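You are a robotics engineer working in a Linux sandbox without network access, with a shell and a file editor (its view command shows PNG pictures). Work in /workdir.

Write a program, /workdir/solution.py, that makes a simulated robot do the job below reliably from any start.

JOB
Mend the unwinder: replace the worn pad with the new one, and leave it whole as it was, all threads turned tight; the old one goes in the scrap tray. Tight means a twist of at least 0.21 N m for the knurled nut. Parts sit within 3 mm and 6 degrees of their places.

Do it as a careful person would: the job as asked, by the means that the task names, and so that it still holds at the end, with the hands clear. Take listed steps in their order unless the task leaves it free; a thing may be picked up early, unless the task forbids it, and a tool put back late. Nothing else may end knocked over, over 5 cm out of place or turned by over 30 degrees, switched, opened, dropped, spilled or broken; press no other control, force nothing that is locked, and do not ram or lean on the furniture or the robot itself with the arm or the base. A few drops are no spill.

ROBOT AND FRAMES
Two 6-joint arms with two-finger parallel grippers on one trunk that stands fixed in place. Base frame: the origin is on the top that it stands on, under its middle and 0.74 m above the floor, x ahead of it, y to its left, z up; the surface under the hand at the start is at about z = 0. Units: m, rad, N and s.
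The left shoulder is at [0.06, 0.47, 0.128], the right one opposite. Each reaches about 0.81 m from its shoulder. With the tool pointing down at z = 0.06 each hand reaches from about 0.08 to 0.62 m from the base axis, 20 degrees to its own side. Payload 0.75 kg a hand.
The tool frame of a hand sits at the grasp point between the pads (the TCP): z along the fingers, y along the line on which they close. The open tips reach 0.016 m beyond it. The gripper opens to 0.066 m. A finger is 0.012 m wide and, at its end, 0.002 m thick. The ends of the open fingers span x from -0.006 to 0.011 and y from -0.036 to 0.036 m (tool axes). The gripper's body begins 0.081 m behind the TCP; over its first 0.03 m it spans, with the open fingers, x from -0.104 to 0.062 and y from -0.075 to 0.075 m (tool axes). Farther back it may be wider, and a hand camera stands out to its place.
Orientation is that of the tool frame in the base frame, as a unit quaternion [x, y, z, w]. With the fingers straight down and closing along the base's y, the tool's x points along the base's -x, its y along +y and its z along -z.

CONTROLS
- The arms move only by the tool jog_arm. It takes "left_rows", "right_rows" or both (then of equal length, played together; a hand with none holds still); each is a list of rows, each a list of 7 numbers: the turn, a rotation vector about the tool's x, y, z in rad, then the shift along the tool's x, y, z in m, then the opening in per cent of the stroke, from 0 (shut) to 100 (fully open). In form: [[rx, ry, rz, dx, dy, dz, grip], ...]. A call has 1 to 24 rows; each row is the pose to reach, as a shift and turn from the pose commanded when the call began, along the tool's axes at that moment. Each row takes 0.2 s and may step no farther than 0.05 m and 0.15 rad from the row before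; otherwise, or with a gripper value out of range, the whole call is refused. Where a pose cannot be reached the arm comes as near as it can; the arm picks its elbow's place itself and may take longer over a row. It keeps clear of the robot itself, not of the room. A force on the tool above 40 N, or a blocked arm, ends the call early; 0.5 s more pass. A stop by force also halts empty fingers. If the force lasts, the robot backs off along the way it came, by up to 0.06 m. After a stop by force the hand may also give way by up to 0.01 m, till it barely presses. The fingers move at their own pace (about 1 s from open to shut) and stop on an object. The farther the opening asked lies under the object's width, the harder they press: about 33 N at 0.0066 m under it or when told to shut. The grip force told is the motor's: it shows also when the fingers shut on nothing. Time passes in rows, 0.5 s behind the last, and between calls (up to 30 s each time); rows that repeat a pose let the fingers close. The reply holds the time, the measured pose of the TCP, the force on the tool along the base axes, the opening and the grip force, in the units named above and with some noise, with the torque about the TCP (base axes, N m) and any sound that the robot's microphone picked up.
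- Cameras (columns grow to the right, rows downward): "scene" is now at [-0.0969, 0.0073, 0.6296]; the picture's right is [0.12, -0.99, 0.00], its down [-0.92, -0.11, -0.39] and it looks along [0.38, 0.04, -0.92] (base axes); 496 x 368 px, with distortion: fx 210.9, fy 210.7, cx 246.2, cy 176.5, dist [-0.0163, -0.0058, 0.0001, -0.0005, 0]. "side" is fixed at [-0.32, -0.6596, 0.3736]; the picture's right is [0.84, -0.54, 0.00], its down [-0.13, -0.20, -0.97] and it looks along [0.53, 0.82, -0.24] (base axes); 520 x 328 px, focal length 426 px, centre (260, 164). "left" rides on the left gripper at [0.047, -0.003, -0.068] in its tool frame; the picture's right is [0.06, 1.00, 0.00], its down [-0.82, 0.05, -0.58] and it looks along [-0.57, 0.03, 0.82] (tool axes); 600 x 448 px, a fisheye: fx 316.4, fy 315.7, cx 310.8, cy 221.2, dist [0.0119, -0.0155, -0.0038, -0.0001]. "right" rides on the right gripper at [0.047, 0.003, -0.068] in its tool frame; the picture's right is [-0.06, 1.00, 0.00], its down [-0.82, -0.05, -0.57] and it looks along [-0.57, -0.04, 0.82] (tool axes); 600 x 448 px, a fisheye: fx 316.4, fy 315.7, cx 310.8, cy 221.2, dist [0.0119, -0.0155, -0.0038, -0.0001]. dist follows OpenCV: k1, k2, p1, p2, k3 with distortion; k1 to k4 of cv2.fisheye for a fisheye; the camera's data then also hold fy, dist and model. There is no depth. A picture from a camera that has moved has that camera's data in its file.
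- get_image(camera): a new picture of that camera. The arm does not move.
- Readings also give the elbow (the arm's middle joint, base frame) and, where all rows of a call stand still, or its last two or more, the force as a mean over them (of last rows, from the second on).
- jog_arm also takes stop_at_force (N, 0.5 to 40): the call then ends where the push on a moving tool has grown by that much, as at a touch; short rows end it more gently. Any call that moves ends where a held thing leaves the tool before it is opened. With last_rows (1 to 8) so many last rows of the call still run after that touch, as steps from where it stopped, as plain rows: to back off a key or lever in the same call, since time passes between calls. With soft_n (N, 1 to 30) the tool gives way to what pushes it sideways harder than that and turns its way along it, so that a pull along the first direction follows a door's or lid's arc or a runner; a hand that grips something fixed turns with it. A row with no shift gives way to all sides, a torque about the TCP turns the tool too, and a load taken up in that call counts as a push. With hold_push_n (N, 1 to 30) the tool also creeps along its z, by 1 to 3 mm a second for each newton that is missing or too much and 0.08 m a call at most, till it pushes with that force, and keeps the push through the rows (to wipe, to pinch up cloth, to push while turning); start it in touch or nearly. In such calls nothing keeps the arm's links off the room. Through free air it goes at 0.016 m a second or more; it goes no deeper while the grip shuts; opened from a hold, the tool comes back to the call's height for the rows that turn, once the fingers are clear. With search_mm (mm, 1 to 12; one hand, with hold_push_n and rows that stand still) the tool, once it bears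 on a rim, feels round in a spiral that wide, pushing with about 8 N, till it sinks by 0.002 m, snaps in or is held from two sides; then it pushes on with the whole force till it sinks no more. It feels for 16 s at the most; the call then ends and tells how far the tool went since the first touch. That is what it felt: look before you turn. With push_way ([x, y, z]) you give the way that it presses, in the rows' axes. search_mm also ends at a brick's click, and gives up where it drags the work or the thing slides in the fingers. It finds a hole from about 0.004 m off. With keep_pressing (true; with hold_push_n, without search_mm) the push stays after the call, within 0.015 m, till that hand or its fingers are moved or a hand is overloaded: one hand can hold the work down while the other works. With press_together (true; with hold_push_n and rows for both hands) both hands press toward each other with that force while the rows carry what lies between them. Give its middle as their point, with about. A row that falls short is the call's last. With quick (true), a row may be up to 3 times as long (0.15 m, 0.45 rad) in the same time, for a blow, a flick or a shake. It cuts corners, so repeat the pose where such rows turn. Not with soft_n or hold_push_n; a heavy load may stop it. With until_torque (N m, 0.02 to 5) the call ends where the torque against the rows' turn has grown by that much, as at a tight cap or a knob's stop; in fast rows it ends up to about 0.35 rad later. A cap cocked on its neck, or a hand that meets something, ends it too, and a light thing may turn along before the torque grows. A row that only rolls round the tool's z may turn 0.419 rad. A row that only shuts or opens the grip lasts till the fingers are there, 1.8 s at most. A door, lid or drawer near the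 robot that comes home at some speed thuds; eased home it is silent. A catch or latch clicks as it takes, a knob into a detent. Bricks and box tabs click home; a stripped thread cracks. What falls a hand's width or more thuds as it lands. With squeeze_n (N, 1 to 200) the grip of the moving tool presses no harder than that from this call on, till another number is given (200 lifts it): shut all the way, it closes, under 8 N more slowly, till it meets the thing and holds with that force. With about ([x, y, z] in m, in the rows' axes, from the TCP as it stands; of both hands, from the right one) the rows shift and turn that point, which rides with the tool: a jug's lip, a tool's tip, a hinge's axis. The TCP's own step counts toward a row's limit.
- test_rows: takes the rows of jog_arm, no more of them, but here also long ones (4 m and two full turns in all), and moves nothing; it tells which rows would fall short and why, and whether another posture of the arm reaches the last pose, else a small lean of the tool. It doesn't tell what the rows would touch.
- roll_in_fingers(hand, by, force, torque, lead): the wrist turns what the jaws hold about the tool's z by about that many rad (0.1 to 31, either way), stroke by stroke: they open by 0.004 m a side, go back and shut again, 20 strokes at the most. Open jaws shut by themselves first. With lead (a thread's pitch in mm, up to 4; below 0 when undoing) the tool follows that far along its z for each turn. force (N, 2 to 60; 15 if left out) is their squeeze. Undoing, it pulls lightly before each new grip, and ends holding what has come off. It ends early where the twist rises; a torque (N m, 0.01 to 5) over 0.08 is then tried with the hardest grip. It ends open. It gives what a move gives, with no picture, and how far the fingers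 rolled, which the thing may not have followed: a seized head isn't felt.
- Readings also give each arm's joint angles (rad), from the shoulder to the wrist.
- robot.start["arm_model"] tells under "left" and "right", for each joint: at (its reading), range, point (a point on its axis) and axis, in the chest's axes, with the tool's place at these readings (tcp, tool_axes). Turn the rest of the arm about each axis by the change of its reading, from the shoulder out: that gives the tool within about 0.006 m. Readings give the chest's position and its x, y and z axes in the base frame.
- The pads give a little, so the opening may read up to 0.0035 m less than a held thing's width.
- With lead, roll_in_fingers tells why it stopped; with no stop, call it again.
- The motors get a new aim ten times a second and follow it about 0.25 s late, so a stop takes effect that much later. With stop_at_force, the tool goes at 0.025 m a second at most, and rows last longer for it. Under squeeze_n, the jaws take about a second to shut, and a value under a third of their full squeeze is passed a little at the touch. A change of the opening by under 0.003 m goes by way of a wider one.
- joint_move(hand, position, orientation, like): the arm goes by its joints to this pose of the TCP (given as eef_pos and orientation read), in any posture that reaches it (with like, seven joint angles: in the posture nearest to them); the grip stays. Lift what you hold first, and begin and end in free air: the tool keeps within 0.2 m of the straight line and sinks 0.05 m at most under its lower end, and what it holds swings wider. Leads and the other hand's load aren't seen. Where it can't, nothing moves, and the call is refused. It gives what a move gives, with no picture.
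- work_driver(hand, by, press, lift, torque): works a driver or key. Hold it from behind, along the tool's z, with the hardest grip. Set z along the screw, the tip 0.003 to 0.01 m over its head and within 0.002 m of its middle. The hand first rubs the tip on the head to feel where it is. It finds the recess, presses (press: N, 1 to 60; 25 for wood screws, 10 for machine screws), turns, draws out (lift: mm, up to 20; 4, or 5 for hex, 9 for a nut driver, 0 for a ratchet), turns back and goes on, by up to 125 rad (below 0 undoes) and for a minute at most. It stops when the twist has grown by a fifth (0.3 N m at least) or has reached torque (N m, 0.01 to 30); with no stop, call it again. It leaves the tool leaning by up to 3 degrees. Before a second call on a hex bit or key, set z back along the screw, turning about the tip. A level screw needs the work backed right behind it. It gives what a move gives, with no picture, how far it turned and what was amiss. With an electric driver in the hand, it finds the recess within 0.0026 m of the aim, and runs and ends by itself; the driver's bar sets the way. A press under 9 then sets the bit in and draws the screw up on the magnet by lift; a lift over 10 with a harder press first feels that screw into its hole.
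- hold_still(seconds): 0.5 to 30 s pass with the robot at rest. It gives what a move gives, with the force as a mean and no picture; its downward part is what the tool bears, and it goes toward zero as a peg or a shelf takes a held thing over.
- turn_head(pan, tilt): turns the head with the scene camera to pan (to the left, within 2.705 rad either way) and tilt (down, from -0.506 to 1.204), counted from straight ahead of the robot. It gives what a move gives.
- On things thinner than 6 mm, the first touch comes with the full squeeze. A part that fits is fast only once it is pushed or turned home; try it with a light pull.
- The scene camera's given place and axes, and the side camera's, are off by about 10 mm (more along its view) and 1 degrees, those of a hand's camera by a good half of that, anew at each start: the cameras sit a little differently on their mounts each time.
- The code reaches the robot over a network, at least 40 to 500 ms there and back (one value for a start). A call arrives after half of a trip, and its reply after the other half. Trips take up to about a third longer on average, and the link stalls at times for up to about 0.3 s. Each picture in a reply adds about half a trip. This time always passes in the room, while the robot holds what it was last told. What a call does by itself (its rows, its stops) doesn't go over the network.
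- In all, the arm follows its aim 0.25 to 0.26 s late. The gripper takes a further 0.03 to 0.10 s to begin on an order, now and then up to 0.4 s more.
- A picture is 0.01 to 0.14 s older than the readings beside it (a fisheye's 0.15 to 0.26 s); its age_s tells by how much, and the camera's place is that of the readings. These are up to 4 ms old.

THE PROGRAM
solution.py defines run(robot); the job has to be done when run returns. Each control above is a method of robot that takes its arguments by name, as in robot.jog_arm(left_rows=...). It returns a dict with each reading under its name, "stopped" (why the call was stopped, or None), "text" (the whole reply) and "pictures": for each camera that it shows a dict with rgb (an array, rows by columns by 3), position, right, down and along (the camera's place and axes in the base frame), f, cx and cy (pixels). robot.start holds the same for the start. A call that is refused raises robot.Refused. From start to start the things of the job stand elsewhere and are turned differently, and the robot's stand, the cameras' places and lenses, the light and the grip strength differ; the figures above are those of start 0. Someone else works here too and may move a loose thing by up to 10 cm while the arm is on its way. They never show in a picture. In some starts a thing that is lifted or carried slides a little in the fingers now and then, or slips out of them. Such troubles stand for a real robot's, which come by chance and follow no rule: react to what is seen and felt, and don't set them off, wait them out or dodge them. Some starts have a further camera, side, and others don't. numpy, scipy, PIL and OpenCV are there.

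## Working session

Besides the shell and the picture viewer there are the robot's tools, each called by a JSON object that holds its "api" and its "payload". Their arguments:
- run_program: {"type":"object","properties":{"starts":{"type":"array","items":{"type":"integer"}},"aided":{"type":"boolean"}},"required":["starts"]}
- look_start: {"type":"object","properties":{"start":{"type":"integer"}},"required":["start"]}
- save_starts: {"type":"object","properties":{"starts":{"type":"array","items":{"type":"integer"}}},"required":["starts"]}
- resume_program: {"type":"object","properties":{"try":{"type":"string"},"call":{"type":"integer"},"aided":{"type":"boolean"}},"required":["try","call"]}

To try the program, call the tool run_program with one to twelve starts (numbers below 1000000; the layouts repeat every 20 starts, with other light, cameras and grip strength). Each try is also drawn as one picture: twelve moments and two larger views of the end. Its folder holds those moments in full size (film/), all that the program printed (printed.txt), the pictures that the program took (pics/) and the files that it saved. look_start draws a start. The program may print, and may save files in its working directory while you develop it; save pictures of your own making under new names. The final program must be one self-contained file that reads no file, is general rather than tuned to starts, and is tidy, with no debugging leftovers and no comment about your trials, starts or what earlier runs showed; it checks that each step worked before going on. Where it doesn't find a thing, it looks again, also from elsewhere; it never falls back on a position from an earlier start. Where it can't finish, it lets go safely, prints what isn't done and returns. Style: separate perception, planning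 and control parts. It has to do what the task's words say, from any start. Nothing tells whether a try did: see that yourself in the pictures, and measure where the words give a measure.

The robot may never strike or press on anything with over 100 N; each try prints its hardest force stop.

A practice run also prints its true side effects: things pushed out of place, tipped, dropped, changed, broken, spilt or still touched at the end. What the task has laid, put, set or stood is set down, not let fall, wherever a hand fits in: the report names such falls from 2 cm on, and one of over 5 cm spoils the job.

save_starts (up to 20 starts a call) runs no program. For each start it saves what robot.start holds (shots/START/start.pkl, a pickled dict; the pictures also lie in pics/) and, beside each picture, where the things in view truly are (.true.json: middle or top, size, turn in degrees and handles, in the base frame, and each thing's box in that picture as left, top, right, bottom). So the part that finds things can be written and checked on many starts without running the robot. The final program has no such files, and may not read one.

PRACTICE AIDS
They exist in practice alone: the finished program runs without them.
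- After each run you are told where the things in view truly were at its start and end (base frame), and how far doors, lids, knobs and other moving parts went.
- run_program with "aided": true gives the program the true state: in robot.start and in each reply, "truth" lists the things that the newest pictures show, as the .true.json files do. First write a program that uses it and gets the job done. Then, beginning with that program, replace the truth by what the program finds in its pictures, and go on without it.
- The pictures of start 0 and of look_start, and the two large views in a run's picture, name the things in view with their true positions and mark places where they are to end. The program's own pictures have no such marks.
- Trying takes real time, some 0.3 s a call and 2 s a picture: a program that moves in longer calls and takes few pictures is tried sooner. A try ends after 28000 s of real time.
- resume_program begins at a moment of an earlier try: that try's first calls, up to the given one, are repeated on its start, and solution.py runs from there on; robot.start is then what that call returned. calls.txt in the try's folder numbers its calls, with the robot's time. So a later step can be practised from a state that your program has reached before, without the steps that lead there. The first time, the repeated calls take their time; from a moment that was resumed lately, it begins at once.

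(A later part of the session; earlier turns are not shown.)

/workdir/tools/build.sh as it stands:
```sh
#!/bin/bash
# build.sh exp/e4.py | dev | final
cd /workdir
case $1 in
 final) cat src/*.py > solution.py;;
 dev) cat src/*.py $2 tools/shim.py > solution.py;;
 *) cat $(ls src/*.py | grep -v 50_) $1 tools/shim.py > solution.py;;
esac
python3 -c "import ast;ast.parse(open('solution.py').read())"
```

```bash
cd /workdir && cp -r src src_v22 && cat exp/sab2.py && tools/build.sh dev exp/sab2.py && wc -l solution.py && ls runs | tail -8
```

```text
# ---- practice only: repeated mishaps and drops on the way back
from collections import Counter as _Counter
_count = _Counter()
_rr = Job.reach_round
def _sab_rr(self, hand, part, axes, find):
    _count['rr', part.name, self.holder(part)] += 1
    if (part.name, self.holder(part)) in (('new pad', None), ('sleeve', 'unwinder'), ('worn pad', 'unwinder')) and _count['rr', part.name, self.holder(part)] <= 2:
        _rr(self, hand, part, axes, find); raise Mishap('on purpose')
    _rr(self, hand, part, axes, find)
Job.reach_round = _sab_rr
_pl = Job.pass_ledge
def _sab_pl(self, part, ledge, yaw):
    _pl(self, part, ledge, yaw)
    _count['pl', part.name] += 1
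    if part.name in ('flange', 'nut') and _count['pl', part.name] <= 2: raise Mishap('on purpose')
Job.pass_ledge = _sab_pl
_travel = Job.travel
_dropped = set()
def _sab_travel(self, hand, goal):
    held = self.world.children(hand)
    rng = np.random.default_rng(int(abs(self.rig.robot.start['left_eef_pos'][0]) * 1e4) + 7 * len(_dropped))
    if held:
        part = PARTS[held[0]]; S = self.world.position('unwinder'); coming = np.linalg.norm((goal[:3, 3] - S)[:2]) < 0.05 and self.off_axis(part) > 0.05
        route = self.plan.route(hand, goal)
        if part.name in ('new pad', 'platter', 'roll', 'sleeve') and part.name not in _dropped and route and coming:
            _dropped.add(part.name)
            poses = along([self.arms[hand].pose, *route], 0.005)
            k = int(rng.uniform(0.05, 0.8) * len(poses)); arm = self.arms[hand]
            arm.move(*poses[:k:8][1:], poses[k]); w = arm.width
            print('DROP', part.name, round(self.off_axis(part), 3), round(poses[k][2, 3], 3))
            arm.open_to(min(part.width + 0.012, 0.066)); arm.open_to(w)
            raise Mishap('dropped on purpose')
    _travel(self, hand, goal)
Job.travel = _sab_travel
_ln = Job.lift_nut
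def _sab_ln(self, hand):
    _count['ln'] += 1
    if _count['ln'] == 1:
        arm = self.arms[hand]; w = arm.width
        arm.open_to(0.045); arm.open_to(0.04); print('DROP nut on the spindle')
        raise Mishap('dropped on purpose')
    _ln(self, hand)
Job.lift_nut = _sab_ln
2053 solution.py
028_start235
028_start238
029_start233
030_start233
031_start233
031_start234
031_start236
031_start243
```

{"api": "run_program", "payload": {"starts": [234,243,237], "aided": true}}

```text
start 234: the program ran to its end; ended at 1684 s after 880 calls; force stops 0; side effects: none; picture: runs/032_start234/film.png
truly, at the start (base frame, m): new pad middle [0.104, 0.179, 0.005], turned -51.0 degrees; spool platter middle [0.14, 0.05, 0.055], turned -90.0 degrees; sticker roll middle [0.14, 0.05, 0.06], turned -90.0 degrees; top flange middle [0.14, 0.05, 0.089], turned -90.0 degrees; spacer sleeve middle [0.14, 0.05, 0.108], turned -90.0 degrees; knurled nut middle [0.14, 0.05, 0.125], turned -90.0 degrees; pad tray top [0.19, -0.22, 0.004], turned -90.0 degrees; unwinder leaflet middle [0.355, 0.21, 0.133], turned -94.0 degrees; scrap tray middle [0.19, -0.22, 0.013], turned -90.0 degrees
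truly, at the end (base frame, m): new pad middle [0.14, 0.05, 0.031], turned -37.0 degrees; spool platter middle [0.14, 0.051, 0.055], turned -88.0 degrees; sticker roll middle [0.139, 0.05, 0.06], turned -98.0 degrees; top flange middle [0.139, 0.05, 0.089], turned -88.0 degrees; spacer sleeve middle [0.14, 0.05, 0.108], turned -100.0 degrees; knurled nut middle [0.14, 0.05, 0.125], turned 179.0 degrees; worn pad middle [0.188, -0.217, 0.009], turned -170.0 degrees; pad tray top [0.19, -0.22, 0.004], turned -90.0 degrees; unwinder leaflet middle [0.355, 0.21, 0.133], turned -94.0 degrees; scrap tray middle [0.19, -0.22, 0.013], turned -90.0 degrees
DROP nut on the spindle
Trying again: dropped on purpose.
Trying again: on purpose.
Trying again: on purpose.
Trying again: on purpose.
Trying again: on purpose.
Trying again: on purpose.
Trying again: on purpose.
DROP new pad 0.06 0.172
Trying again: dropped on purpose.
DROP platter 0.309 0.172
Trying again: dropped on purpose.
DROP roll 0.135 0.196
Trying again: dropped on purpose.
Trying again: on purpose.
Trying again: on purpose.
DROP sleeve 0.21 0.138
Trying again: dropped on purpose.
Trying again: the sleeve lay askew in the fingers.
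Trying again: the sleeve lay askew in the fingers.
Trying again: on purpose.
Trying again: on purpose.
The nut is tight, at about 0.42 N m.
The unwinder is mended, and the worn pad is in the scrap tray.

start 243: the program ran to its end; ended at 1680 s after 867 calls; force stops 0; side effects: none; picture: runs/032_start243/film.png
truly, at the start (base frame, m): new pad middle [0.069, 0.153, 0.005], turned -99.0 degrees; spool platter middle [0.14, -0.05, 0.055], turned -90.0 degrees; sticker roll middle [0.14, -0.05, 0.06], turned -90.0 degrees; top flange middle [0.14, -0.05, 0.089], turned -90.0 degrees; spacer sleeve middle [0.14, -0.05, 0.108], turned -90.0 degrees; knurled nut middle [0.14, -0.05, 0.125], turned -90.0 degrees; pad tray top [0.19, -0.32, 0.004], turned -90.0 degrees; scrap tray middle [0.19, -0.32, 0.013], turned -90.0 degrees
truly, at the end (base frame, m): new pad middle [0.14, -0.05, 0.031], turned -81.0 degrees; spool platter middle [0.14, -0.05, 0.055], turned 130.0 degrees; sticker roll middle [0.14, -0.05, 0.06], turned -23.0 degrees; top flange middle [0.139, -0.05, 0.089], turned -93.0 degrees; spacer sleeve middle [0.14, -0.05, 0.108], turned -101.0 degrees; knurled nut middle [0.14, -0.05, 0.125], turned -154.0 degrees; worn pad middle [0.202, -0.328, 0.009], turned 167.0 degrees; pad tray top [0.191, -0.324, 0.004], turned -90.0 degrees; scrap tray middle [0.191, -0.324, 0.013], turned -90.0 degrees
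DROP nut on the spindle
Trying again: dropped on purpose.
Trying again: on purpose.
Trying again: on purpose.
Trying again: on purpose.
Trying again: on purpose.
Trying again: on purpose.
Trying again: on purpose.
DROP new pad 0.217 0.138
Trying again: dropped on purpose.
DROP platter 0.171 0.192
Trying again: dropped on purpose.
DROP roll 0.094 0.197
Trying again: dropped on purpose.
Trying again: on purpose.
Trying again: on purpose.
DROP sleeve 0.188 0.177
Trying again: dropped on purpose.
Trying again: the nut lay askew in the fingers.
Trying again: the nut lay askew in the fingers.
Trying again: on purpose.
Trying again: on purpose.
The nut is tight, at about 0.35 N m.
The unwinder is mended, and the worn pad is in the scrap tray.

start 237: the program ran to its end; ended at 524 s after 215 calls; force stops 0; side effects: none; picture: runs/032_start237/film.png
truly, at the start (base frame, m): new pad middle [0.152, 0.191, 0.005], turned 129.0 degrees; spool platter middle [0.14, 0.05, 0.055], turned -90.0 degrees; sticker roll middle [0.14, 0.05, 0.06], turned -90.0 degrees; top flange middle [0.14, 0.05, 0.089], turned -90.0 degrees; spacer sleeve middle [0.14, 0.05, 0.108], turned -90.0 degrees; knurled nut middle [0.14, 0.05, 0.125], turned -90.0 degrees; pad tray top [0.19, -0.22, 0.004], turned -90.0 degrees; unwinder leaflet middle [0.438, -0.024, 0.133], turned -80.0 degrees; scrap tray middle [0.19, -0.22, 0.013], turned -90.0 degrees
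truly, at the end (base frame, m): new pad middle [0.152, 0.191, 0.005], turned 129.0 degrees; spool platter middle [0.14, 0.05, 0.055], turned -90.0 degrees; sticker roll middle [0.14, 0.05, 0.06], turned -90.0 degrees; top flange middle [0.14, 0.05, 0.09], turned -90.0 degrees; spacer sleeve middle [0.14, 0.049, 0.108], turned -90.0 degrees; knurled nut middle [0.188, -0.018, 0.017], turned -164.0 degrees; pad tray top [0.19, -0.22, 0.004], turned -90.0 degrees; scrap tray middle [0.19, -0.22, 0.013], turned -90.0 degrees
DROP nut on the spindle
Trying again: dropped on purpose.
Trying again: the left hand has no clear way to [ 0.226 -0.025  0.101].
Trying again: the left hand has no clear way to [ 0.226 -0.026  0.101].
Trying again: the left hand has no clear way to [ 0.226 -0.025  0.101].
Trying again: the left hand has no clear way to [ 0.226 -0.025  0.101].
Trying again: the left hand has no clear way to [ 0.226 -0.025  0.101].
Trying again: the left hand has no clear way to [ 0.226 -0.026  0.101].
Trying again: the left hand has no clear way to [ 0.226 -0.026  0.101].
Trying again: the left hand has no clear way to [ 0.226 -0.026  0.101].
Trying again: the left hand has no clear way to [ 0.226 -0.026  0.101].
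Traceback (most recent call last):
  File "solution.py", line 1934, in run
    job.carry_out(*steps[0][1:])
    ~~~~~~~~~~~~~^^^^^^^^^^^^^^^
  File "solution.py", line 1911, in carry_out
    raise Failure("no try at it worked")
<run_path>.Failure: no try at it worked

Stopped: no try at it worked. Not done: take off the nut; take off the sleeve; take off the flange; take off the roll; take off the platter; put the worn pad in the scrap tray; put on the new pad; put on the platter; put on the roll; put on the flange; put on the sleeve; put on the nut; check the scrap tray and take the hands away.
```

```bash
cd /workdir && cat src/30_planning.py
```

```text
# ============================================================== planning

PITCHES = (-0.55, 0.92)  # beyond these the gripper's body comes too near the table


def grip_pose(part, pose, axes):
    """The tool's pose, with the given axes, for gripping a part that has the given pose."""
    tip = transform(pose, part.hold * UP)
    if lean(pose) > 0.7:
        tip = transform(pose, np.mean(part.solid.cylinders[-1][1:]) * UP) + 0.005 * axes[:, 2]
    return make_pose(tip - axes @ part.fingertip, axes)


def spindle_grip(part, position, yaw):
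    return grip_pose(part, make_pose(position), tool_axes(yaw, part.pitch))


def hover_pose(grip):
    """From here the hand's camera sees what lies at the grip."""
    return grip @ make_pose([0, 0, -0.08])


def carrying_pose(world, part, position, yaw):
    """The tool's pose that has the held part resting on the position, as upright as the tool's pitch allows."""
    tool = inverse(world.locals[part.name])
    tool = make_pose(axes=turn(-tool_yaw(tool) * UP)) @ tool
    pitch = np.arctan2(tool[0, 2], -tool[2, 2])
    return part.resting_pose(position, yaw, pitch - np.clip(pitch, *PITCHES)) @ tool


def is_well_held(world, part):
    """Whether the held part lies in the fingers nearly as it was meant to."""
    tool = inverse(world.locals[part.name])
    slant = abs(np.pi - lean(tool) - part.pitch)
    if part is NUT:  # it has to turn true with the wrist
        return slant < 0.1 and np.linalg.norm(transform(tool, part.fingertip)[:2]) < 0.003
    return slant < 0.2


def rest_pose(kinematics):
    return make_pose(kinematics.shoulder * [1, 1, 0] + [0.16, 0, 0.32], tool_axes(0))


def open_width(part):
    return min(part.width + 0.018, FULL_OPENING)


def release_width(part):
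    return min(part.width + 0.011, FULL_OPENING)


def at_height(pose, height):
    return raised(pose, height - pose[2, 3])


def along(poses, step=0.02):
    """Poses at short steps on the straight lines through the given ones."""
    return [between(start, end, share) for start, end in zip(poses, poses[1:])
            for share in np.linspace(0, 1, int(max(gap(start, end)[0], 0.1 * gap(start, end)[1]) / step) + 2)]


class Planner:
    """Chooses hands, grips, parking places and routes."""

    LEAST_ELBOW = 0.6  # a straighter arm is hard to steer

    def __init__(self, world, table):
        self.world, self.table = world, table

    def outward(self, hand, position):
        return bearing(self.world.kinematics[hand].shoulder, position)

    def hands_by_reach(self, position):
        """Both hands, the nearer first; the left wins a near tie."""
        return sorted(HANDS, key=lambda hand: np.linalg.norm(self.world.kinematics[hand].shoulder - position)
                      + 0.04 * HANDS.index(hand))

    def reaches(self, hand, poses):
        angles = None
        for pose in poses:
            angles = self.world.kinematics[hand].solve(pose, angles)
            if angles is None or angles[2] < self.LEAST_ELBOW or angles[4] < 0.15:
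                return False
        return True

    def clearance(self, hand, poses, opening, ignoring=()):
        """The least room left round the gripper and its load in these poses; below 0 it is too tight."""
        middles, radii = Fingers(opening).balls()
        for name in self.world.children(hand):
            rim = transform(self.world.locals[name], ring_samples([0, 0], self.world.shapes[name].radius, 0.002, 24)[0])
            middles, radii = np.vstack([middles, rim]), np.r_[radii, np.full(len(rim), 0.002)]
        points, radii = np.vstack([transform(pose, middles) for pose in poses]), np.tile(radii, len(poses))
        heights = TopView.look_up(self.table.heights, points)
        room = np.minimum(np.where(heights > 0, (points[:, 2] - heights) / self.table.SLOPE, np.inf), MAST.distance(points))
        for kinematics in self.world.kinematics.values():
            room = np.minimum(room, TURRET.distance(points - kinematics.shoulder * [1, 1, 0]))
        for name in set(self.world.resting()) - set(ignoring):
            room = np.minimum(room, self.world.shapes[name].distance(transform(inverse(self.world.pose(name)), points)))
        if other(hand) not in ignoring:
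            beside = transform(self.world.pose(other(hand)), self.world.shapes[other(hand)].balls()[0])
            room = np.minimum(room, cKDTree(beside).query(points, distance_upper_bound=0.06)[0] - 0.012)
        return np.min(room - radii)

    def route(self, hand, goal, detours=(0, 0.08, 0.16)):
        """Poses that lead to the goal, or None: to a clear level, across it, and on to the goal.

        A detour bends the way across toward the arm's shoulder.
        """
        start, opening = self.world.pose(hand), self.world.shapes[hand].opening
        wanted = min(0.012, self.clearance(hand, [start, goal], opening)) - 0.002
        usual, middle = max(start[2, 3], goal[2, 3]), between(start, goal, 0.5)
        levels = sorted([usual, *np.arange(0.07, 0.34, 0.015)], key=lambda level: abs(level - usual))
        for detour in detours:
            bend = shifted(middle, -detour * heading(self.outward(hand, middle[:3, 3])))
            for level in levels:
                lifted, bent, above = (at_height(pose, level) for pose in (start, bend, goal))
                for poses in ([[lifted, bent, above], [lifted, bent], [bent, above]] if detour else [[lifted, above]]):
                    if (self.clearance(hand, along([start, *poses, goal]), opening) >= wanted
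                            and self.reaches(hand, along([*poses, goal], 0.1))):
                        return [*poses, goal]
        return None

    def watch_pose(self, hand):
        """From here the hand's camera sees the whole spindle, out of the other hand's way."""
        spindle = self.world.position("unwinder")
        yaw = self.outward(hand, spindle)
        return make_pose(spindle - 0.155 * heading(yaw) + 0.16 * UP, tool_axes(yaw, 0.75))

    def overlook_poses(self, hand, position):
        """Poses from which the hand's camera sees the table round a position."""
        yaws = self.outward(hand, position) + np.array([0, 0.7, -0.7, 1.5, -1.5])
        poses = [make_pose(position * [1, 1, 0] - 0.09 * heading(yaw) + 0.17 * UP, tool_axes(yaw, 0.1)) for yaw in yaws]
        return [pose for pose in poses if self.reaches(hand, [pose]) and self.clearance(hand, [pose], FULL_OPENING) > 0]

    def grip_choices(self, hand, part):
        """Groups of tool axes for gripping a loose part, the most natural first.

        A fallen part is gripped at a pitch from which it can be turned toward upright.
        """
        pose = self.world.pose(part.name)
        tilt, toward = lean(pose), bearing([0, 0], pose[:2, 2])
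        if tilt > 0.7 and part.solid.radius > part.width / 2:
            return []  # its disc is in the fingers' way
        if 0.12 < tilt < 3.0:
            return [[tool_axes(toward + back, share * np.clip(part.pitch - tilt * np.cos(back), *PITCHES))
                     for share in (1, 0.6, 0) for back in (0, np.pi)]]
        swings = np.array(sorted(np.arange(-15, 16) * 0.1, key=abs))
        outward = self.outward(hand, pose[:3, 3])
        return [[tool_axes(outward + swing, part.pitch if tilt < 1 else PITCHES[0]) for swing in swings],
                [tool_axes(outward + 1.6 * swing, pitch) for pitch in (0.0, 0.35, 0.7) for swing in swings]]

    def grip_axes(self, hand, part):
        """The first choice with ample room, or else the roomiest of the first group that has any, or None."""
        for group in self.grip_choices(hand, part):
            best, most = None, -0.002
            for axes in group:
                grip = grip_pose(part, self.world.pose(part.name), axes)
                poses = [hover_pose(grip), *(raised(grip, height) for height in (0.07, 0.04, 0.02, 0.01, 0.003))]
                room = min(self.clearance(hand, poses, open_width(part), [part.name, other(hand)]), 0.006)
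                if room > most + 0.0005 and self.reaches(hand, poses[::5]):
                    best, most = axes, room
                if most == 0.006:
                    break
            if best is not None:
                return best
        return None

    def choose_grip(self, part, target):
        """The hand and the tool's axes for taking a loose part to the tray, the unwinder or a free place."""
        for hand in self.hands_by_reach(self.world.position("tray" if target == "tray" else part.name)):
            axes = self.grip_axes(hand, part)
            if axes is not None and (target != "unwinder" or self.spindle_yaw(hand, part) is not None):
                return hand, axes
        raise Mishap(f"no hand can get at the {part.name}")

    def spindle_yaw(self, hand, part):
        """The tool's yaw for moving a part along the spindle, or None."""
        position = self.world.position("unwinder") + part.seat * UP
        yaws = self.outward(hand, position) + np.array([0, 0.25, -0.25, 0.5, -0.5])
        ends = [raised(spindle_grip(part, position, yaws[0]), height) for height in (0, SPINDLE_TOP + 0.02 - part.seat)]
        if not self.reaches(hand, ends):
            return None
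        ignoring = [*assembly(self.world), other(hand)]
        room = [min(self.clearance(hand, [spindle_grip(part, position, yaw)], open_width(part), ignoring), 0.006) for yaw in yaws]
        return yaws[np.argmax(room)]

    def tray_place(self, hand, part):
        """A place in the tray and a yaw of the tool that leave room round the gripper."""
        tray = self.world.pose("tray")
        outward = self.outward(hand, tray[:3, 3])
        lengthwise = outward + 0.5 * wrapped(2 * (bearing([0, 0], tray[:2, 0]) - outward))  # for the opening fingers
        best, most = None, -0.004
        for yaw in lengthwise + np.array([0, 0.2, -0.2, 0.4, -0.4, 0.6, -0.6]):
            for shift in ((0, 0), *((x, y) for x in (0, 0.008, -0.008) for y in (0.008, -0.008, 0.016, -0.016))):
                place = transform(tray, [*shift, TRAY.wall])
                pose = carrying_pose(self.world, part, place, yaw)
                room = min(self.clearance(hand, [pose], release_width(part), ["tray"]),
                           self.clearance(hand, [pose], release_width(part)) + 0.002, 0.002)
                if room > most + 0.0005 and self.reaches(hand, [pose]):
                    best, most = (place, yaw), room
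                if most == 0.002:
                    return best
        if best is None:
            raise Mishap(f"the {hand} hand cannot get into the tray")
        return best

    def parking_place(self, hand, part):
        """A bare place near the spindle where the held part can be set down and gripped again, and the tool's yaw."""
        world, radius = self.world, part.solid.radius
        places = np.dstack([TopView.PLACES, np.zeros(self.table.room.shape)])[::4, ::4]
        places = places[self.table.room[::4, ::4] > max(radius + 0.02, 0.045)]
        for name in set(world.children(None)) & set(PARTS):
            apart = 0.13 if name == NEW_PAD.name else radius + world.shapes[name].radius + 0.04
            places = places[np.linalg.norm(places - world.position(name), axis=1) > apart]
        reach = np.linalg.norm(places[:, :2] - world.kinematics[hand].shoulder[:2], axis=1)
        cost = np.linalg.norm(places - world.position("unwinder"), axis=1) + 4 * np.maximum(np.abs(reach - 0.34) - 0.1, 0)
        cost += 2 * np.maximum(0.12 - places[:, 0], 0)  # beside the mast there is little room
        askew = (0,) if is_well_held(world, part) and not part.pitch else (0, 1.0, -1.0, 1.6, -1.6)
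        for place in places[np.argsort(cost)][:400]:
            for yaw in self.outward(hand, place) + np.array(askew):
                poses = [raised(carrying_pose(world, part, place, yaw), height) for height in (0.15, 0.1, 0.06, 0.03, 0.0)]
                if (self.clearance(hand, poses, open_width(part)) > 0.012 and self.reaches(hand, poses[2::2])
                        and self.route(hand, poses[3], detours=[0])):
                    return place, yaw
        raise Mishap(f"there is no free place for the {part.name}")
```

View /workdir/runs/032_start237/film.png

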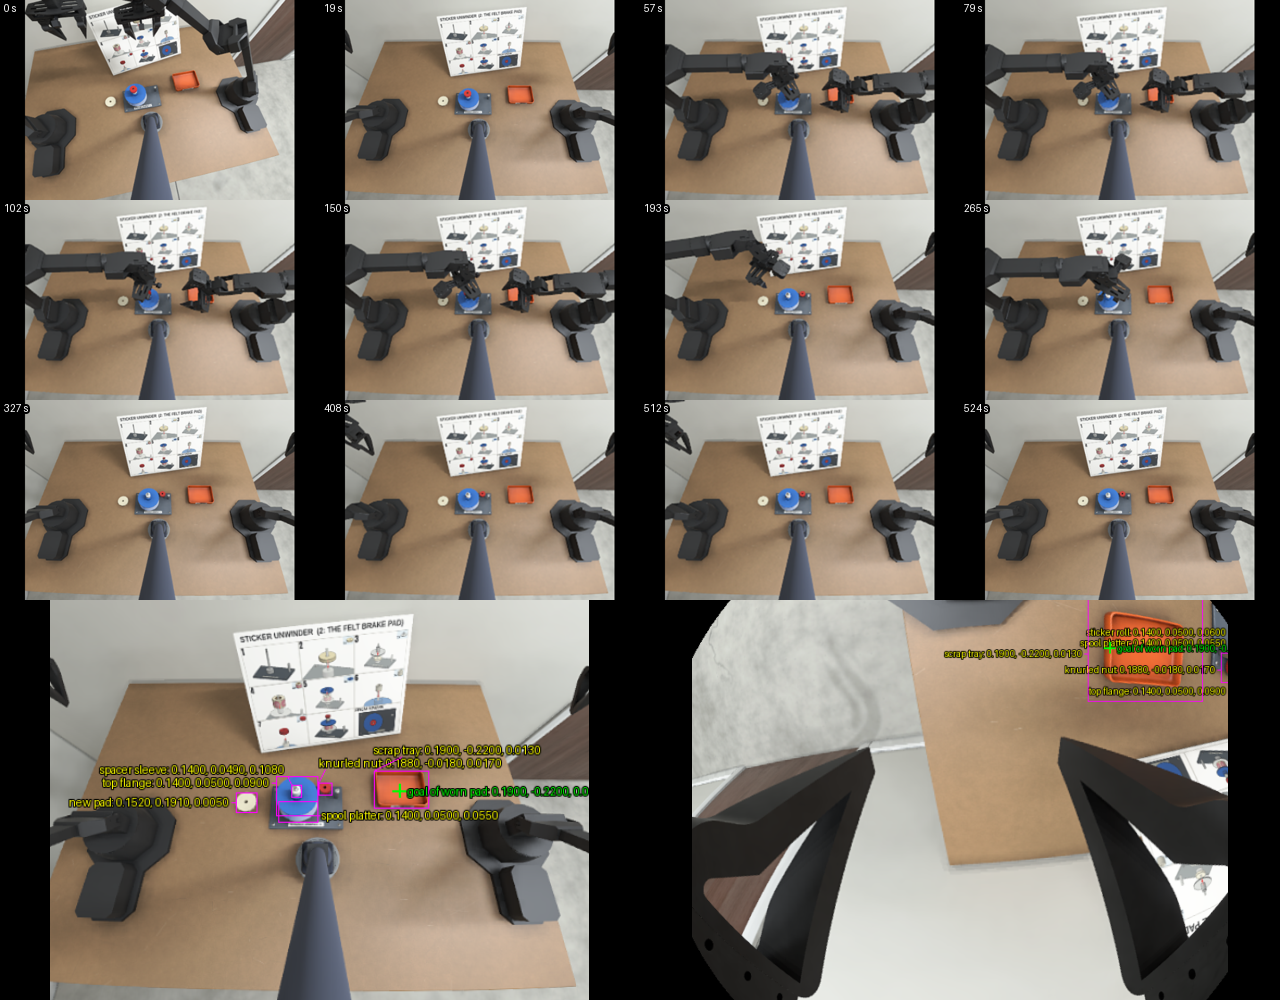

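```bash
cd /workdir && cat src/10_models.py; tail -60 runs/032_start237/trace.txt | cut -c1-220
```

```text
# ================================================================ models

def ring_samples(centre, radius, height, count):
    angles = np.arange(count) * 2 * np.pi / count
    outward = np.c_[np.cos(angles), np.sin(angles), np.zeros(count)]
    return np.r_[centre, height] + radius * outward, np.cross(UP, outward), outward


def line_samples(start, end, count):
    start, end = np.asarray(start, float), np.asarray(end, float)
    shares = (np.arange(count)[:, None] + 0.5) / count
    return start + shares * (end - start), np.tile((end - start) / np.linalg.norm(end - start), (count, 1))


def joined(pieces):
    """Stacks pieces of (points, tangents, weight) into three arrays."""
    return (np.vstack([piece[0] for piece in pieces]), np.vstack([piece[1] for piece in pieces]),
            np.concatenate([np.broadcast_to(piece[2], len(piece[0])) for piece in pieces]))


@dataclass(frozen=True)
class Solid:
    """Upright cylinders (radius, bottom, top[, x, y]), a bore, and a slab with rounded edges."""
    cylinders: tuple = ()
    bore: float = 0.0
    slab: tuple = ()  # x from, x to, y from, y to, height, rounding
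    wall: float = np.inf  # thickness of sides and floor, where the slab is hollow
    rounding: float = 0.0008

    @property
    def height(self):
        return max(cylinder[2] for cylinder in self.cylinders)

    @property
    def radius(self):
        return max(cylinder[0] for cylinder in self.cylinders)

    def edges(self, eye, pixel):
        """Points, tangents and weights of the edges facing the eye; pixel is a pixel's size there."""
        pieces = self._slab_edges(eye, pixel) if self.slab else []
        for radius, bottom, top, *centre in self.cylinders:
            pieces += self._cylinder_edges(np.array(centre or [0, 0]), radius, bottom, top, eye, pixel)
        if self.bore and not 0 < eye[2] < self.height:
            count = int(np.clip(2 * self.bore / pixel, 8, 60))
            pieces.append((*ring_samples([0, 0], self.bore, self.height * (eye[2] > 0), count)[:2], 0.7))
        return joined(pieces)

    def _cylinder_edges(self, centre, radius, bottom, top, eye, pixel):
        pieces = []
        for height, face in ((top, UP), (bottom, -UP)):
            points, tangents, outward = ring_samples(centre, radius, height, int(np.clip(1.6 * radius / pixel, 8, 120)))
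            sight = (eye - points) / np.linalg.norm(eye - points, axis=1, keepdims=True)
            wall_slant, face_slant = np.sum(sight * outward, axis=1), sight @ face
            outline = (wall_slant > 0) != (face_slant > 0)
            crease = (face_slant > 0) & (wall_slant * (top - bottom) > 5 * pixel)
            grazing = np.arctan2(np.abs(wall_slant), np.abs(face_slant))[:, None]
            points = points + self.rounding * ((np.cos(grazing) - 1) * outward + (np.sin(grazing) - 1) * face)
            pieces.append((points[outline], tangents[outline], 1.0))
            pieces.append((points[crease], tangents[crease], 0.3))
        away = np.linalg.norm(eye[:2] - centre)
        if away > radius:
            count = int((top - bottom) * away / np.linalg.norm(eye - np.r_[centre, top]) / (3 * pixel))
            for side in (-1, 1) if count else ():
                foot = np.r_[centre, 0] + radius * heading(bearing(centre, eye) + side * np.arccos(radius / away))
                pieces.append((*line_samples(foot + bottom * UP, foot + top * UP, count), 1.0))
        return pieces

    def _slab_edges(self, eye, pixel):
        x0, x1, y0, y1, height, rounding = self.slab
        corners = np.array([[x0, y0, 0], [x1, y0, 0], [x1, y1, 0], [x0, y1, 0]])
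        pieces = []
        for start, end in zip(corners, np.roll(corners, -1, axis=0)):
            length = np.linalg.norm(end - start)
            along = (end - start) / length
            outward = np.cross(along, UP)
            beyond = (eye - start) @ outward
            level = rounding if beyond > 0 else height - rounding
            grazing = (eye[2] - level) * outward - (beyond + rounding) * UP
            offset = level * UP + rounding * (grazing / np.linalg.norm(grazing) - outward)
            count = int(np.clip(length / (6 * pixel), 6, 50))
            pieces.append((*line_samples(start + offset + 0.008 * along, end + offset - 0.008 * along, count), 1.0))
        return pieces

    def hides(self, points, eye):
        """Which points lie behind a cylinder as seen from the eye."""
        hidden = np.zeros(len(points), bool)
        sight = eye - points
        rise = np.where(np.abs(sight[:, 2]) < 1e-9, 1e-9, sight[:, 2])
        run = np.sum(sight[:, :2] ** 2, axis=1) + 1e-15
        for radius, bottom, top, *centre in self.cylinders:
            offset = points[:, :2] - (centre or [0, 0])
            middle = -np.sum(offset * sight[:, :2], axis=1) / run
            spread = middle ** 2 - (np.sum(offset ** 2, axis=1) - (radius - 3e-4) ** 2) / run
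            half = np.sqrt(np.maximum(spread, 0))
            ends = (np.array([[bottom + 3e-4], [top - 3e-4]]) - points[:, 2]) / rise
            enter = np.maximum(np.maximum(middle - half, ends.min(axis=0)), 0)
            leave = np.minimum(np.minimum(middle + half, ends.max(axis=0)), 1)
            hidden |= leave > enter
        return hidden

    def distance(self, points):
        """How far outside the solid each point lies."""
        beyond = [np.c_[np.linalg.norm(points[:, :2] - (centre or [0, 0]), axis=1) - radius, bottom - points[:, 2],
                        points[:, 2] - top] for radius, bottom, top, *centre in self.cylinders]
        if self.slab:
            x0, x1, y0, y1, height, _ = self.slab
            outside = np.maximum([x0, y0, 0] - points, points - [x1, y1, height])
            outside[:, 0] = np.maximum(outside[:, 0], -outside[:, :2].max(axis=1) - self.wall)
            beyond.append(outside)
        return np.linalg.norm(np.maximum(beyond, 0), axis=2).min(axis=0)

    def covers(self, points):
        """Which points lie within the slab's outline."""
        x0, x1, y0, y1 = self.slab[:4]
        return np.all((points[..., :2] > [x0, y0]) & (points[..., :2] < [x1, y1]), axis=-1)

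    def tops(self, point):
        """Heights of the level faces under or over a point."""
        tops = [top for radius, _, top, *centre in self.cylinders if np.linalg.norm(point[:2] - (centre or [0, 0])) < radius]
        return tops + ([min(self.slab[4], self.wall)] if self.slab and self.covers(point) else [])

    def depth(self, tilt):
        """How far the lowest point lies under the origin when the axis is tilted."""
        return max(radius * abs(np.sin(tilt)) - end * np.cos(tilt) for radius, *ends in self.cylinders for end in ends)


@dataclass(frozen=True)
class Fingers:
    """Both fingers at one opening, in the tool frame."""
    opening: float

    REACH = 0.016
    OUTLINE = (  # of the finger on +y as the hand's camera sees it: from, to, samples
        ((-0.0001, 0.0, 0.016), (0.0084, 0.0, 0.016), 8),
        ((-0.0213, 0.0057, -0.040), (-0.0008, 0.0, 0.016), 28),
        ((0.0091, 0.0016, 0.016), (0.0161, 0.0177, -0.020), 22))
    HULL = ConvexHull([(x, y, z) for xs, ys, z in (((-0.0018, 0.0101), (-0.0008, 0.0026), 0.017),
                                                   ((-0.0150, 0.0171), (0.0027, 0.0187), -0.020),
                                                   ((-0.0320, 0.0320), (0.0070, 0.0380), -0.065))
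                       for x in xs for y in ys])
    BODY = np.array([(x, y, z) for x in np.linspace(-0.104, 0.062, 10) for y in np.linspace(-0.075, 0.075, 9)
                     for z in (-0.081, -0.11, -0.15) if x > -0.05 or abs(y) < 0.04])

    def _placed(self, points, side):
        return (np.asarray(points) + [0, self.opening / 2, 0]) * [1, side, 1]

    def balls(self):
        """Middles and radii of balls that cover the fingers and the gripper's body with a margin."""
        tip, waist, root = self.HULL.points.reshape(3, 4, 3)
        finger = np.vstack([*np.linspace(tip, waist, 6), *np.linspace(waist, root, 4)[1:]])
        points = np.vstack([self._placed(finger, -1), self._placed(finger, 1), self.BODY])
        return points, np.interp(points[:, 2], [-0.081, self.REACH], [0.013, 0.003])

    def edges(self, eye, pixel):
        return joined([(*line_samples(self._placed(start, side), self._placed(end, side), count), 1.0)
                       for side in (-1, 1) for start, end, count in self.OUTLINE])

    def hides(self, points, eye):
        hidden = np.zeros(len(points), bool)
        normals, offsets = self.HULL.equations[:, :3], self.HULL.equations[:, 3]
        for side in (-1, 1):
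            outside = (points * [1, side, 1] - [0, self.opening / 2, 0]) @ normals.T + offsets
            rate = ((eye - points) * [1, side, 1]) @ normals.T + 1e-12
            crossing = -outside / rate
            hidden |= np.where(rate < 0, crossing, 0).max(axis=1) < np.where(rate > 0, crossing, 1).min(axis=1)
        return hidden


SPINDLE_TOP, THREAD_END = 0.129, 0.113


@dataclass(frozen=True)
class Part:
    """A part of the stack, with its origin in the middle of its underside."""
    name: str
    solid: Solid       # its last cylinder is the one gripped
    seat: float        # height of its underside in the assembled unwinder
    hold: float        # height of the fingertips over its underside
    pitch: float = 0.0  # of the tool, so that the gripper's body passes beside the spindle
    ledges: tuple = (SPINDLE_TOP, THREAD_END)  # heights at which its bore may catch on the way down
    fingertip: tuple = (0.004, 0.0, Fingers.REACH)  # the point of the tool that lies on its axis

    @property
    def width(self):
        return 2 * self.solid.cylinders[-1][0]

    def resting_pose(self, ground, yaw=0.0, tilt=0.0):
        """Its pose when it rests with its middle over a point, tilted toward yaw."""
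        axes = turn(yaw * UP) @ turn([0, tilt, 0])
        return make_pose(ground + self.solid.depth(tilt) * UP - 0.5 * self.solid.height * axes[:, 2] * [1, 1, 0], axes)

    def attitudes(self, propped):
        """The yaws and tilts in which it may come to rest after a fall, other than upright."""
        reversible, tall = len(self.solid.cylinders) == 1, self.solid.height > self.solid.radius
        leaning = [(0.0, 0.01), *((yaw, 0.4) for yaw in np.arange(6) * np.pi / 3)]
        lying = [(yaw, np.pi / 2) for yaw in np.arange(6 if reversible else 12) * np.pi / 6]
        return ([(0.0, np.pi)] * (not reversible) + lying) * tall + leaning * propped


UNWINDER = Solid(cylinders=((0.004, 0.026, SPINDLE_TOP), (0.019, 0.008, 0.026), (0.0055, 0.008, 0.049, 0.028, -0.0985)),
                 slab=(-0.0602, 0.0602, -0.1154, 0.0754, 0.0077, 0.003))
TRAY = Solid(slab=(-0.05, 0.05, -0.065, 0.065, 0.025, 0.001), wall=0.004)
TURRET = Solid(((0.1, 0.0, 0.08), (0.065, 0.08, 0.18)))  # under each shoulder
MAST = Solid(((0.05, 0.0, 0.065), (0.036, 0.065, 0.115),
              *((0.03, z, z + 0.04, 0.04 - 0.45 * z, 0.0) for z in np.arange(0.11, 0.5, 0.04))))
LEAFLET = (0.42, 0.193, 0.265)  # width, depth and height of the leaning board
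PAD = Solid(((0.027, 0.0, 0.010),), bore=0.0053)

NUT = Part("nut", Solid(((0.0075, 0.0, 0.0055), (0.0158, 0.0055, 0.017)), bore=0.0044), 0.117, 0.003,
           ledges=(SPINDLE_TOP,), fingertip=(0.0005, 0.0, Fingers.REACH))
SLEEVE = Part("sleeve", Solid(((0.0106, 0.0, 0.018),), bore=0.0047), 0.099, 0.008)
FLANGE = Part("flange", Solid(((0.05, 0.0, 0.0044), (0.0145, 0.0044, 0.019)), bore=0.0046), 0.080, 0.010)
ROLL = Part("roll", Solid(((0.029, 0.0, 0.040),), bore=0.0148), 0.040, 0.028, ledges=(0.074,))
PLATTER = Part("platter", Solid(((0.05, 0.0, 0.0044), (0.012, 0.0044, 0.038)), bore=0.0046), 0.036, 0.024)
WORN_PAD = Part("worn pad", PAD, 0.026, 0.0045, pitch=0.55)
NEW_PAD = Part("new pad", PAD, 0.026, 0.0045, pitch=0.55)
STACK = (PLATTER, ROLL, FLANGE, SLEEVE, NUT)
PARTS = {part.name: part for part in (WORN_PAD, NEW_PAD) + STACK}

TONES = {  # log brightness, log red over green and log green over blue, less those of the table
    "table": (0.0, 0.0, 0.0), "unwinder": (-0.45, -0.23, -0.28),
    "nut": (-0.3, 0.82, -0.18), "sleeve": (0.45, -0.2, -0.22), "flange": (-0.15, -0.7, -0.74),
    "roll": (0.48, -0.18, -0.16), "platter": (0.4, -0.2, -0.25), "worn pad": (-0.5, -0.15, -0.2),
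    "new pad": (0.5, -0.18, -0.14)}
#180 t=431.2  left 19 at [232.2, 64.9, 168.3] yaw -115.0 lean 6.1 open 50.2 F [-0.5, 3.0, -2.5] Mz -0.05
#181 picture p54 left
#182 t=436.8  left 21 at [219.2, 392.1, 319.4] yaw -22.6 lean 2.5 open 50.2 F [3.9, -2.3, 4.2] Mz -0.01
#183 t=439.1  left 8 at [216.2, 473.1, 315.5] yaw 0.3 lean 1.4 open 50.2 F [-2.5, 1.1, -1.9] Mz -0.07
#184 picture p55 scene
    f84 p55 scene nut share 1.00 moved 0.7 0.0 mid [194.4, -17.8, 16.2] tilt [0.0, 0.0] true ([188.0, -18.0, 17.0], 0, -164.0)
== pick_up nut table
#185 t=441.6  left 3 at [216.6, 472.9, 315.2] yaw 0.3 lean 1.5 open 50.2 F [-1.7, 2.0, -2.4] Mz -0.08
!! Mishap the left hand has no clear way to [ 0.226 -0.026  0.101]
== recover nut
#186 t=446.5  left 3 at [216.8, 472.9, 315.7] yaw 0.4 lean 1.5 open 66.0 F [-1.7, 1.8, -2.3] Mz -0.06
#187 t=452.0  left 24 at [112.9, 200.4, 157.6] yaw -79.1 lean 42.3 open 66.0 F [1.1, -3.1, -1.3] Mz -0.01
#188 picture p56 left
    f85 p56 left unwinder+++++ share 0.91 moved 0.4 0.1
#189 t=457.5  right 21 at [118.7, -102.3, 193.3] yaw 81.1 lean 42.8 open 65.4 F [-0.5, -0.3, 3.6] Mz -0.04
#190 t=459.1  right 4 at [119.4, -101.2, 161.1] yaw 81.0 lean 42.8 open 65.4 F [1.6, 0.4, -3.6] Mz 0.03
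#191 picture p57 right
    f86 p57 right unwinder+++++ share 0.84 moved 1.0 0.2
== search nut 
#192 t=464.6  right 21 at [219.6, -473.8, 314.1] yaw -0.2 lean 2.3 open 65.4 F [-3.1, 1.2, -4.9] Mz -0.11
#193 t=466.1  right 4 at [217.6, -474.2, 317.3] yaw -0.2 lean 1.8 open 65.4 F [-0.2, -2.6, 2.1] Mz 0.13
#194 t=469.3  left 12 at [173.0, 68.9, 173.1] yaw -74.2 lean 5.6 open 66.0 F [-0.9, -0.2, -0.7] Mz 0.08
#195 picture p58 left
#196 t=473.1  left 12 at [118.9, 32.6, 168.6] yaw -34.7 lean 6.3 open 66.0 F [-0.3, 1.7, -2.1] Mz 0.03
#197 picture p59 left
#198 t=478.2  left 19 at [231.9, 65.0, 169.1] yaw -114.8 lean 6.0 open 66.0 F [-1.6, 1.6, -1.9] Mz 0.1
#199 picture p60 left
#200 t=483.9  left 21 at [219.6, 391.9, 318.3] yaw -22.8 lean 2.5 open 66.0 F [2.8, -2.2, 3.9] Mz -0.08
#201 t=486.2  left 8 at [216.7, 472.2, 316.4] yaw 0.2 lean 1.3 open 66.0 F [-2.3, 2.3, -1.0] Mz -0.06
#202 picture p61 scene
    f87 p61 scene nut share 1.00 moved 0.6 0.0 mid [194.4, -17.8, 16.2] tilt [0.0, 0.0] true ([188.0, -18.0, 17.0], 0, -164.0)
== pick_up nut table
#203 t=488.9  left 3 at [217.5, 472.0, 316.5] yaw 0.2 lean 1.3 open 50.0 F [-1.4, 1.8, -1.6] Mz -0.06
!! Mishap the left hand has no clear way to [ 0.226 -0.026  0.101]
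== recover nut
== search nut 
#204 t=497.6  left 22 at [169.4, 66.5, 166.8] yaw -75.4 lean 4.9 open 50.0 F [0.0, 0.3, -1.5] Mz -0.05
#205 picture p62 left
#206 t=501.5  left 12 at [120.2, 31.0, 170.0] yaw -34.2 lean 6.0 open 50.0 F [0.0, -7.5, 1.7] Mz 0.07
#207 picture p63 left
#208 t=506.6  left 19 at [232.5, 65.1, 170.6] yaw -114.3 lean 6.1 open 50.0 F [0.6, -1.7, 0.0] Mz 0.05
#209 picture p64 left
#210 t=512.3  left 21 at [221.1, 393.4, 320.6] yaw -22.9 lean 2.5 open 50.0 F [2.9, -2.6, 3.7] Mz -0.05
#211 t=514.6  left 8 at [218.5, 472.3, 319.0] yaw -0.5 lean 1.5 open 50.0 F [-0.9, -2.0, -0.2] Mz 0.08
#212 picture p65 scene
    f88 p65 scene nut share 1.00 moved 0.6 0.0 mid [194.4, -17.9, 16.2] tilt [0.0, 0.0] true ([188.0, -18.0, 17.0], 0, -164.0)
== pick_up nut table
#213 t=517.1  left 3 at [218.5, 472.6, 319.0] yaw -0.3 lean 1.5 open 50.0 F [-2.1, -1.6, -0.1] Mz 0.08
!! Mishap the left hand has no clear way to [ 0.226 -0.026  0.101]
!! Failure no try at it worked
Traceback (most recent call last):
  File "solution.py", line 1934, in run
    job.carry_out(*steps[0][1:])
    ~~~~~~~~~~~~~^^^^^^^^^^^^^^^
  File "solution.py", line 1911, in carry_out
    raise Failure("no try at it worked")
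<run_path>.Failure: no try at it worked

#214 t=522.3  left 3 at [219.5, 472.6, 318.5] yaw -0.3 lean 1.5 open 66.1 F [-2.0, -0.8, 0.4] Mz -0.02
#215 t=523.7  right 3 at [217.9, -473.3, 315.6] yaw -0.2 lean 2.0 open 65.4 F [-0.8, -0.2, 0.0] Mz 0.05
```

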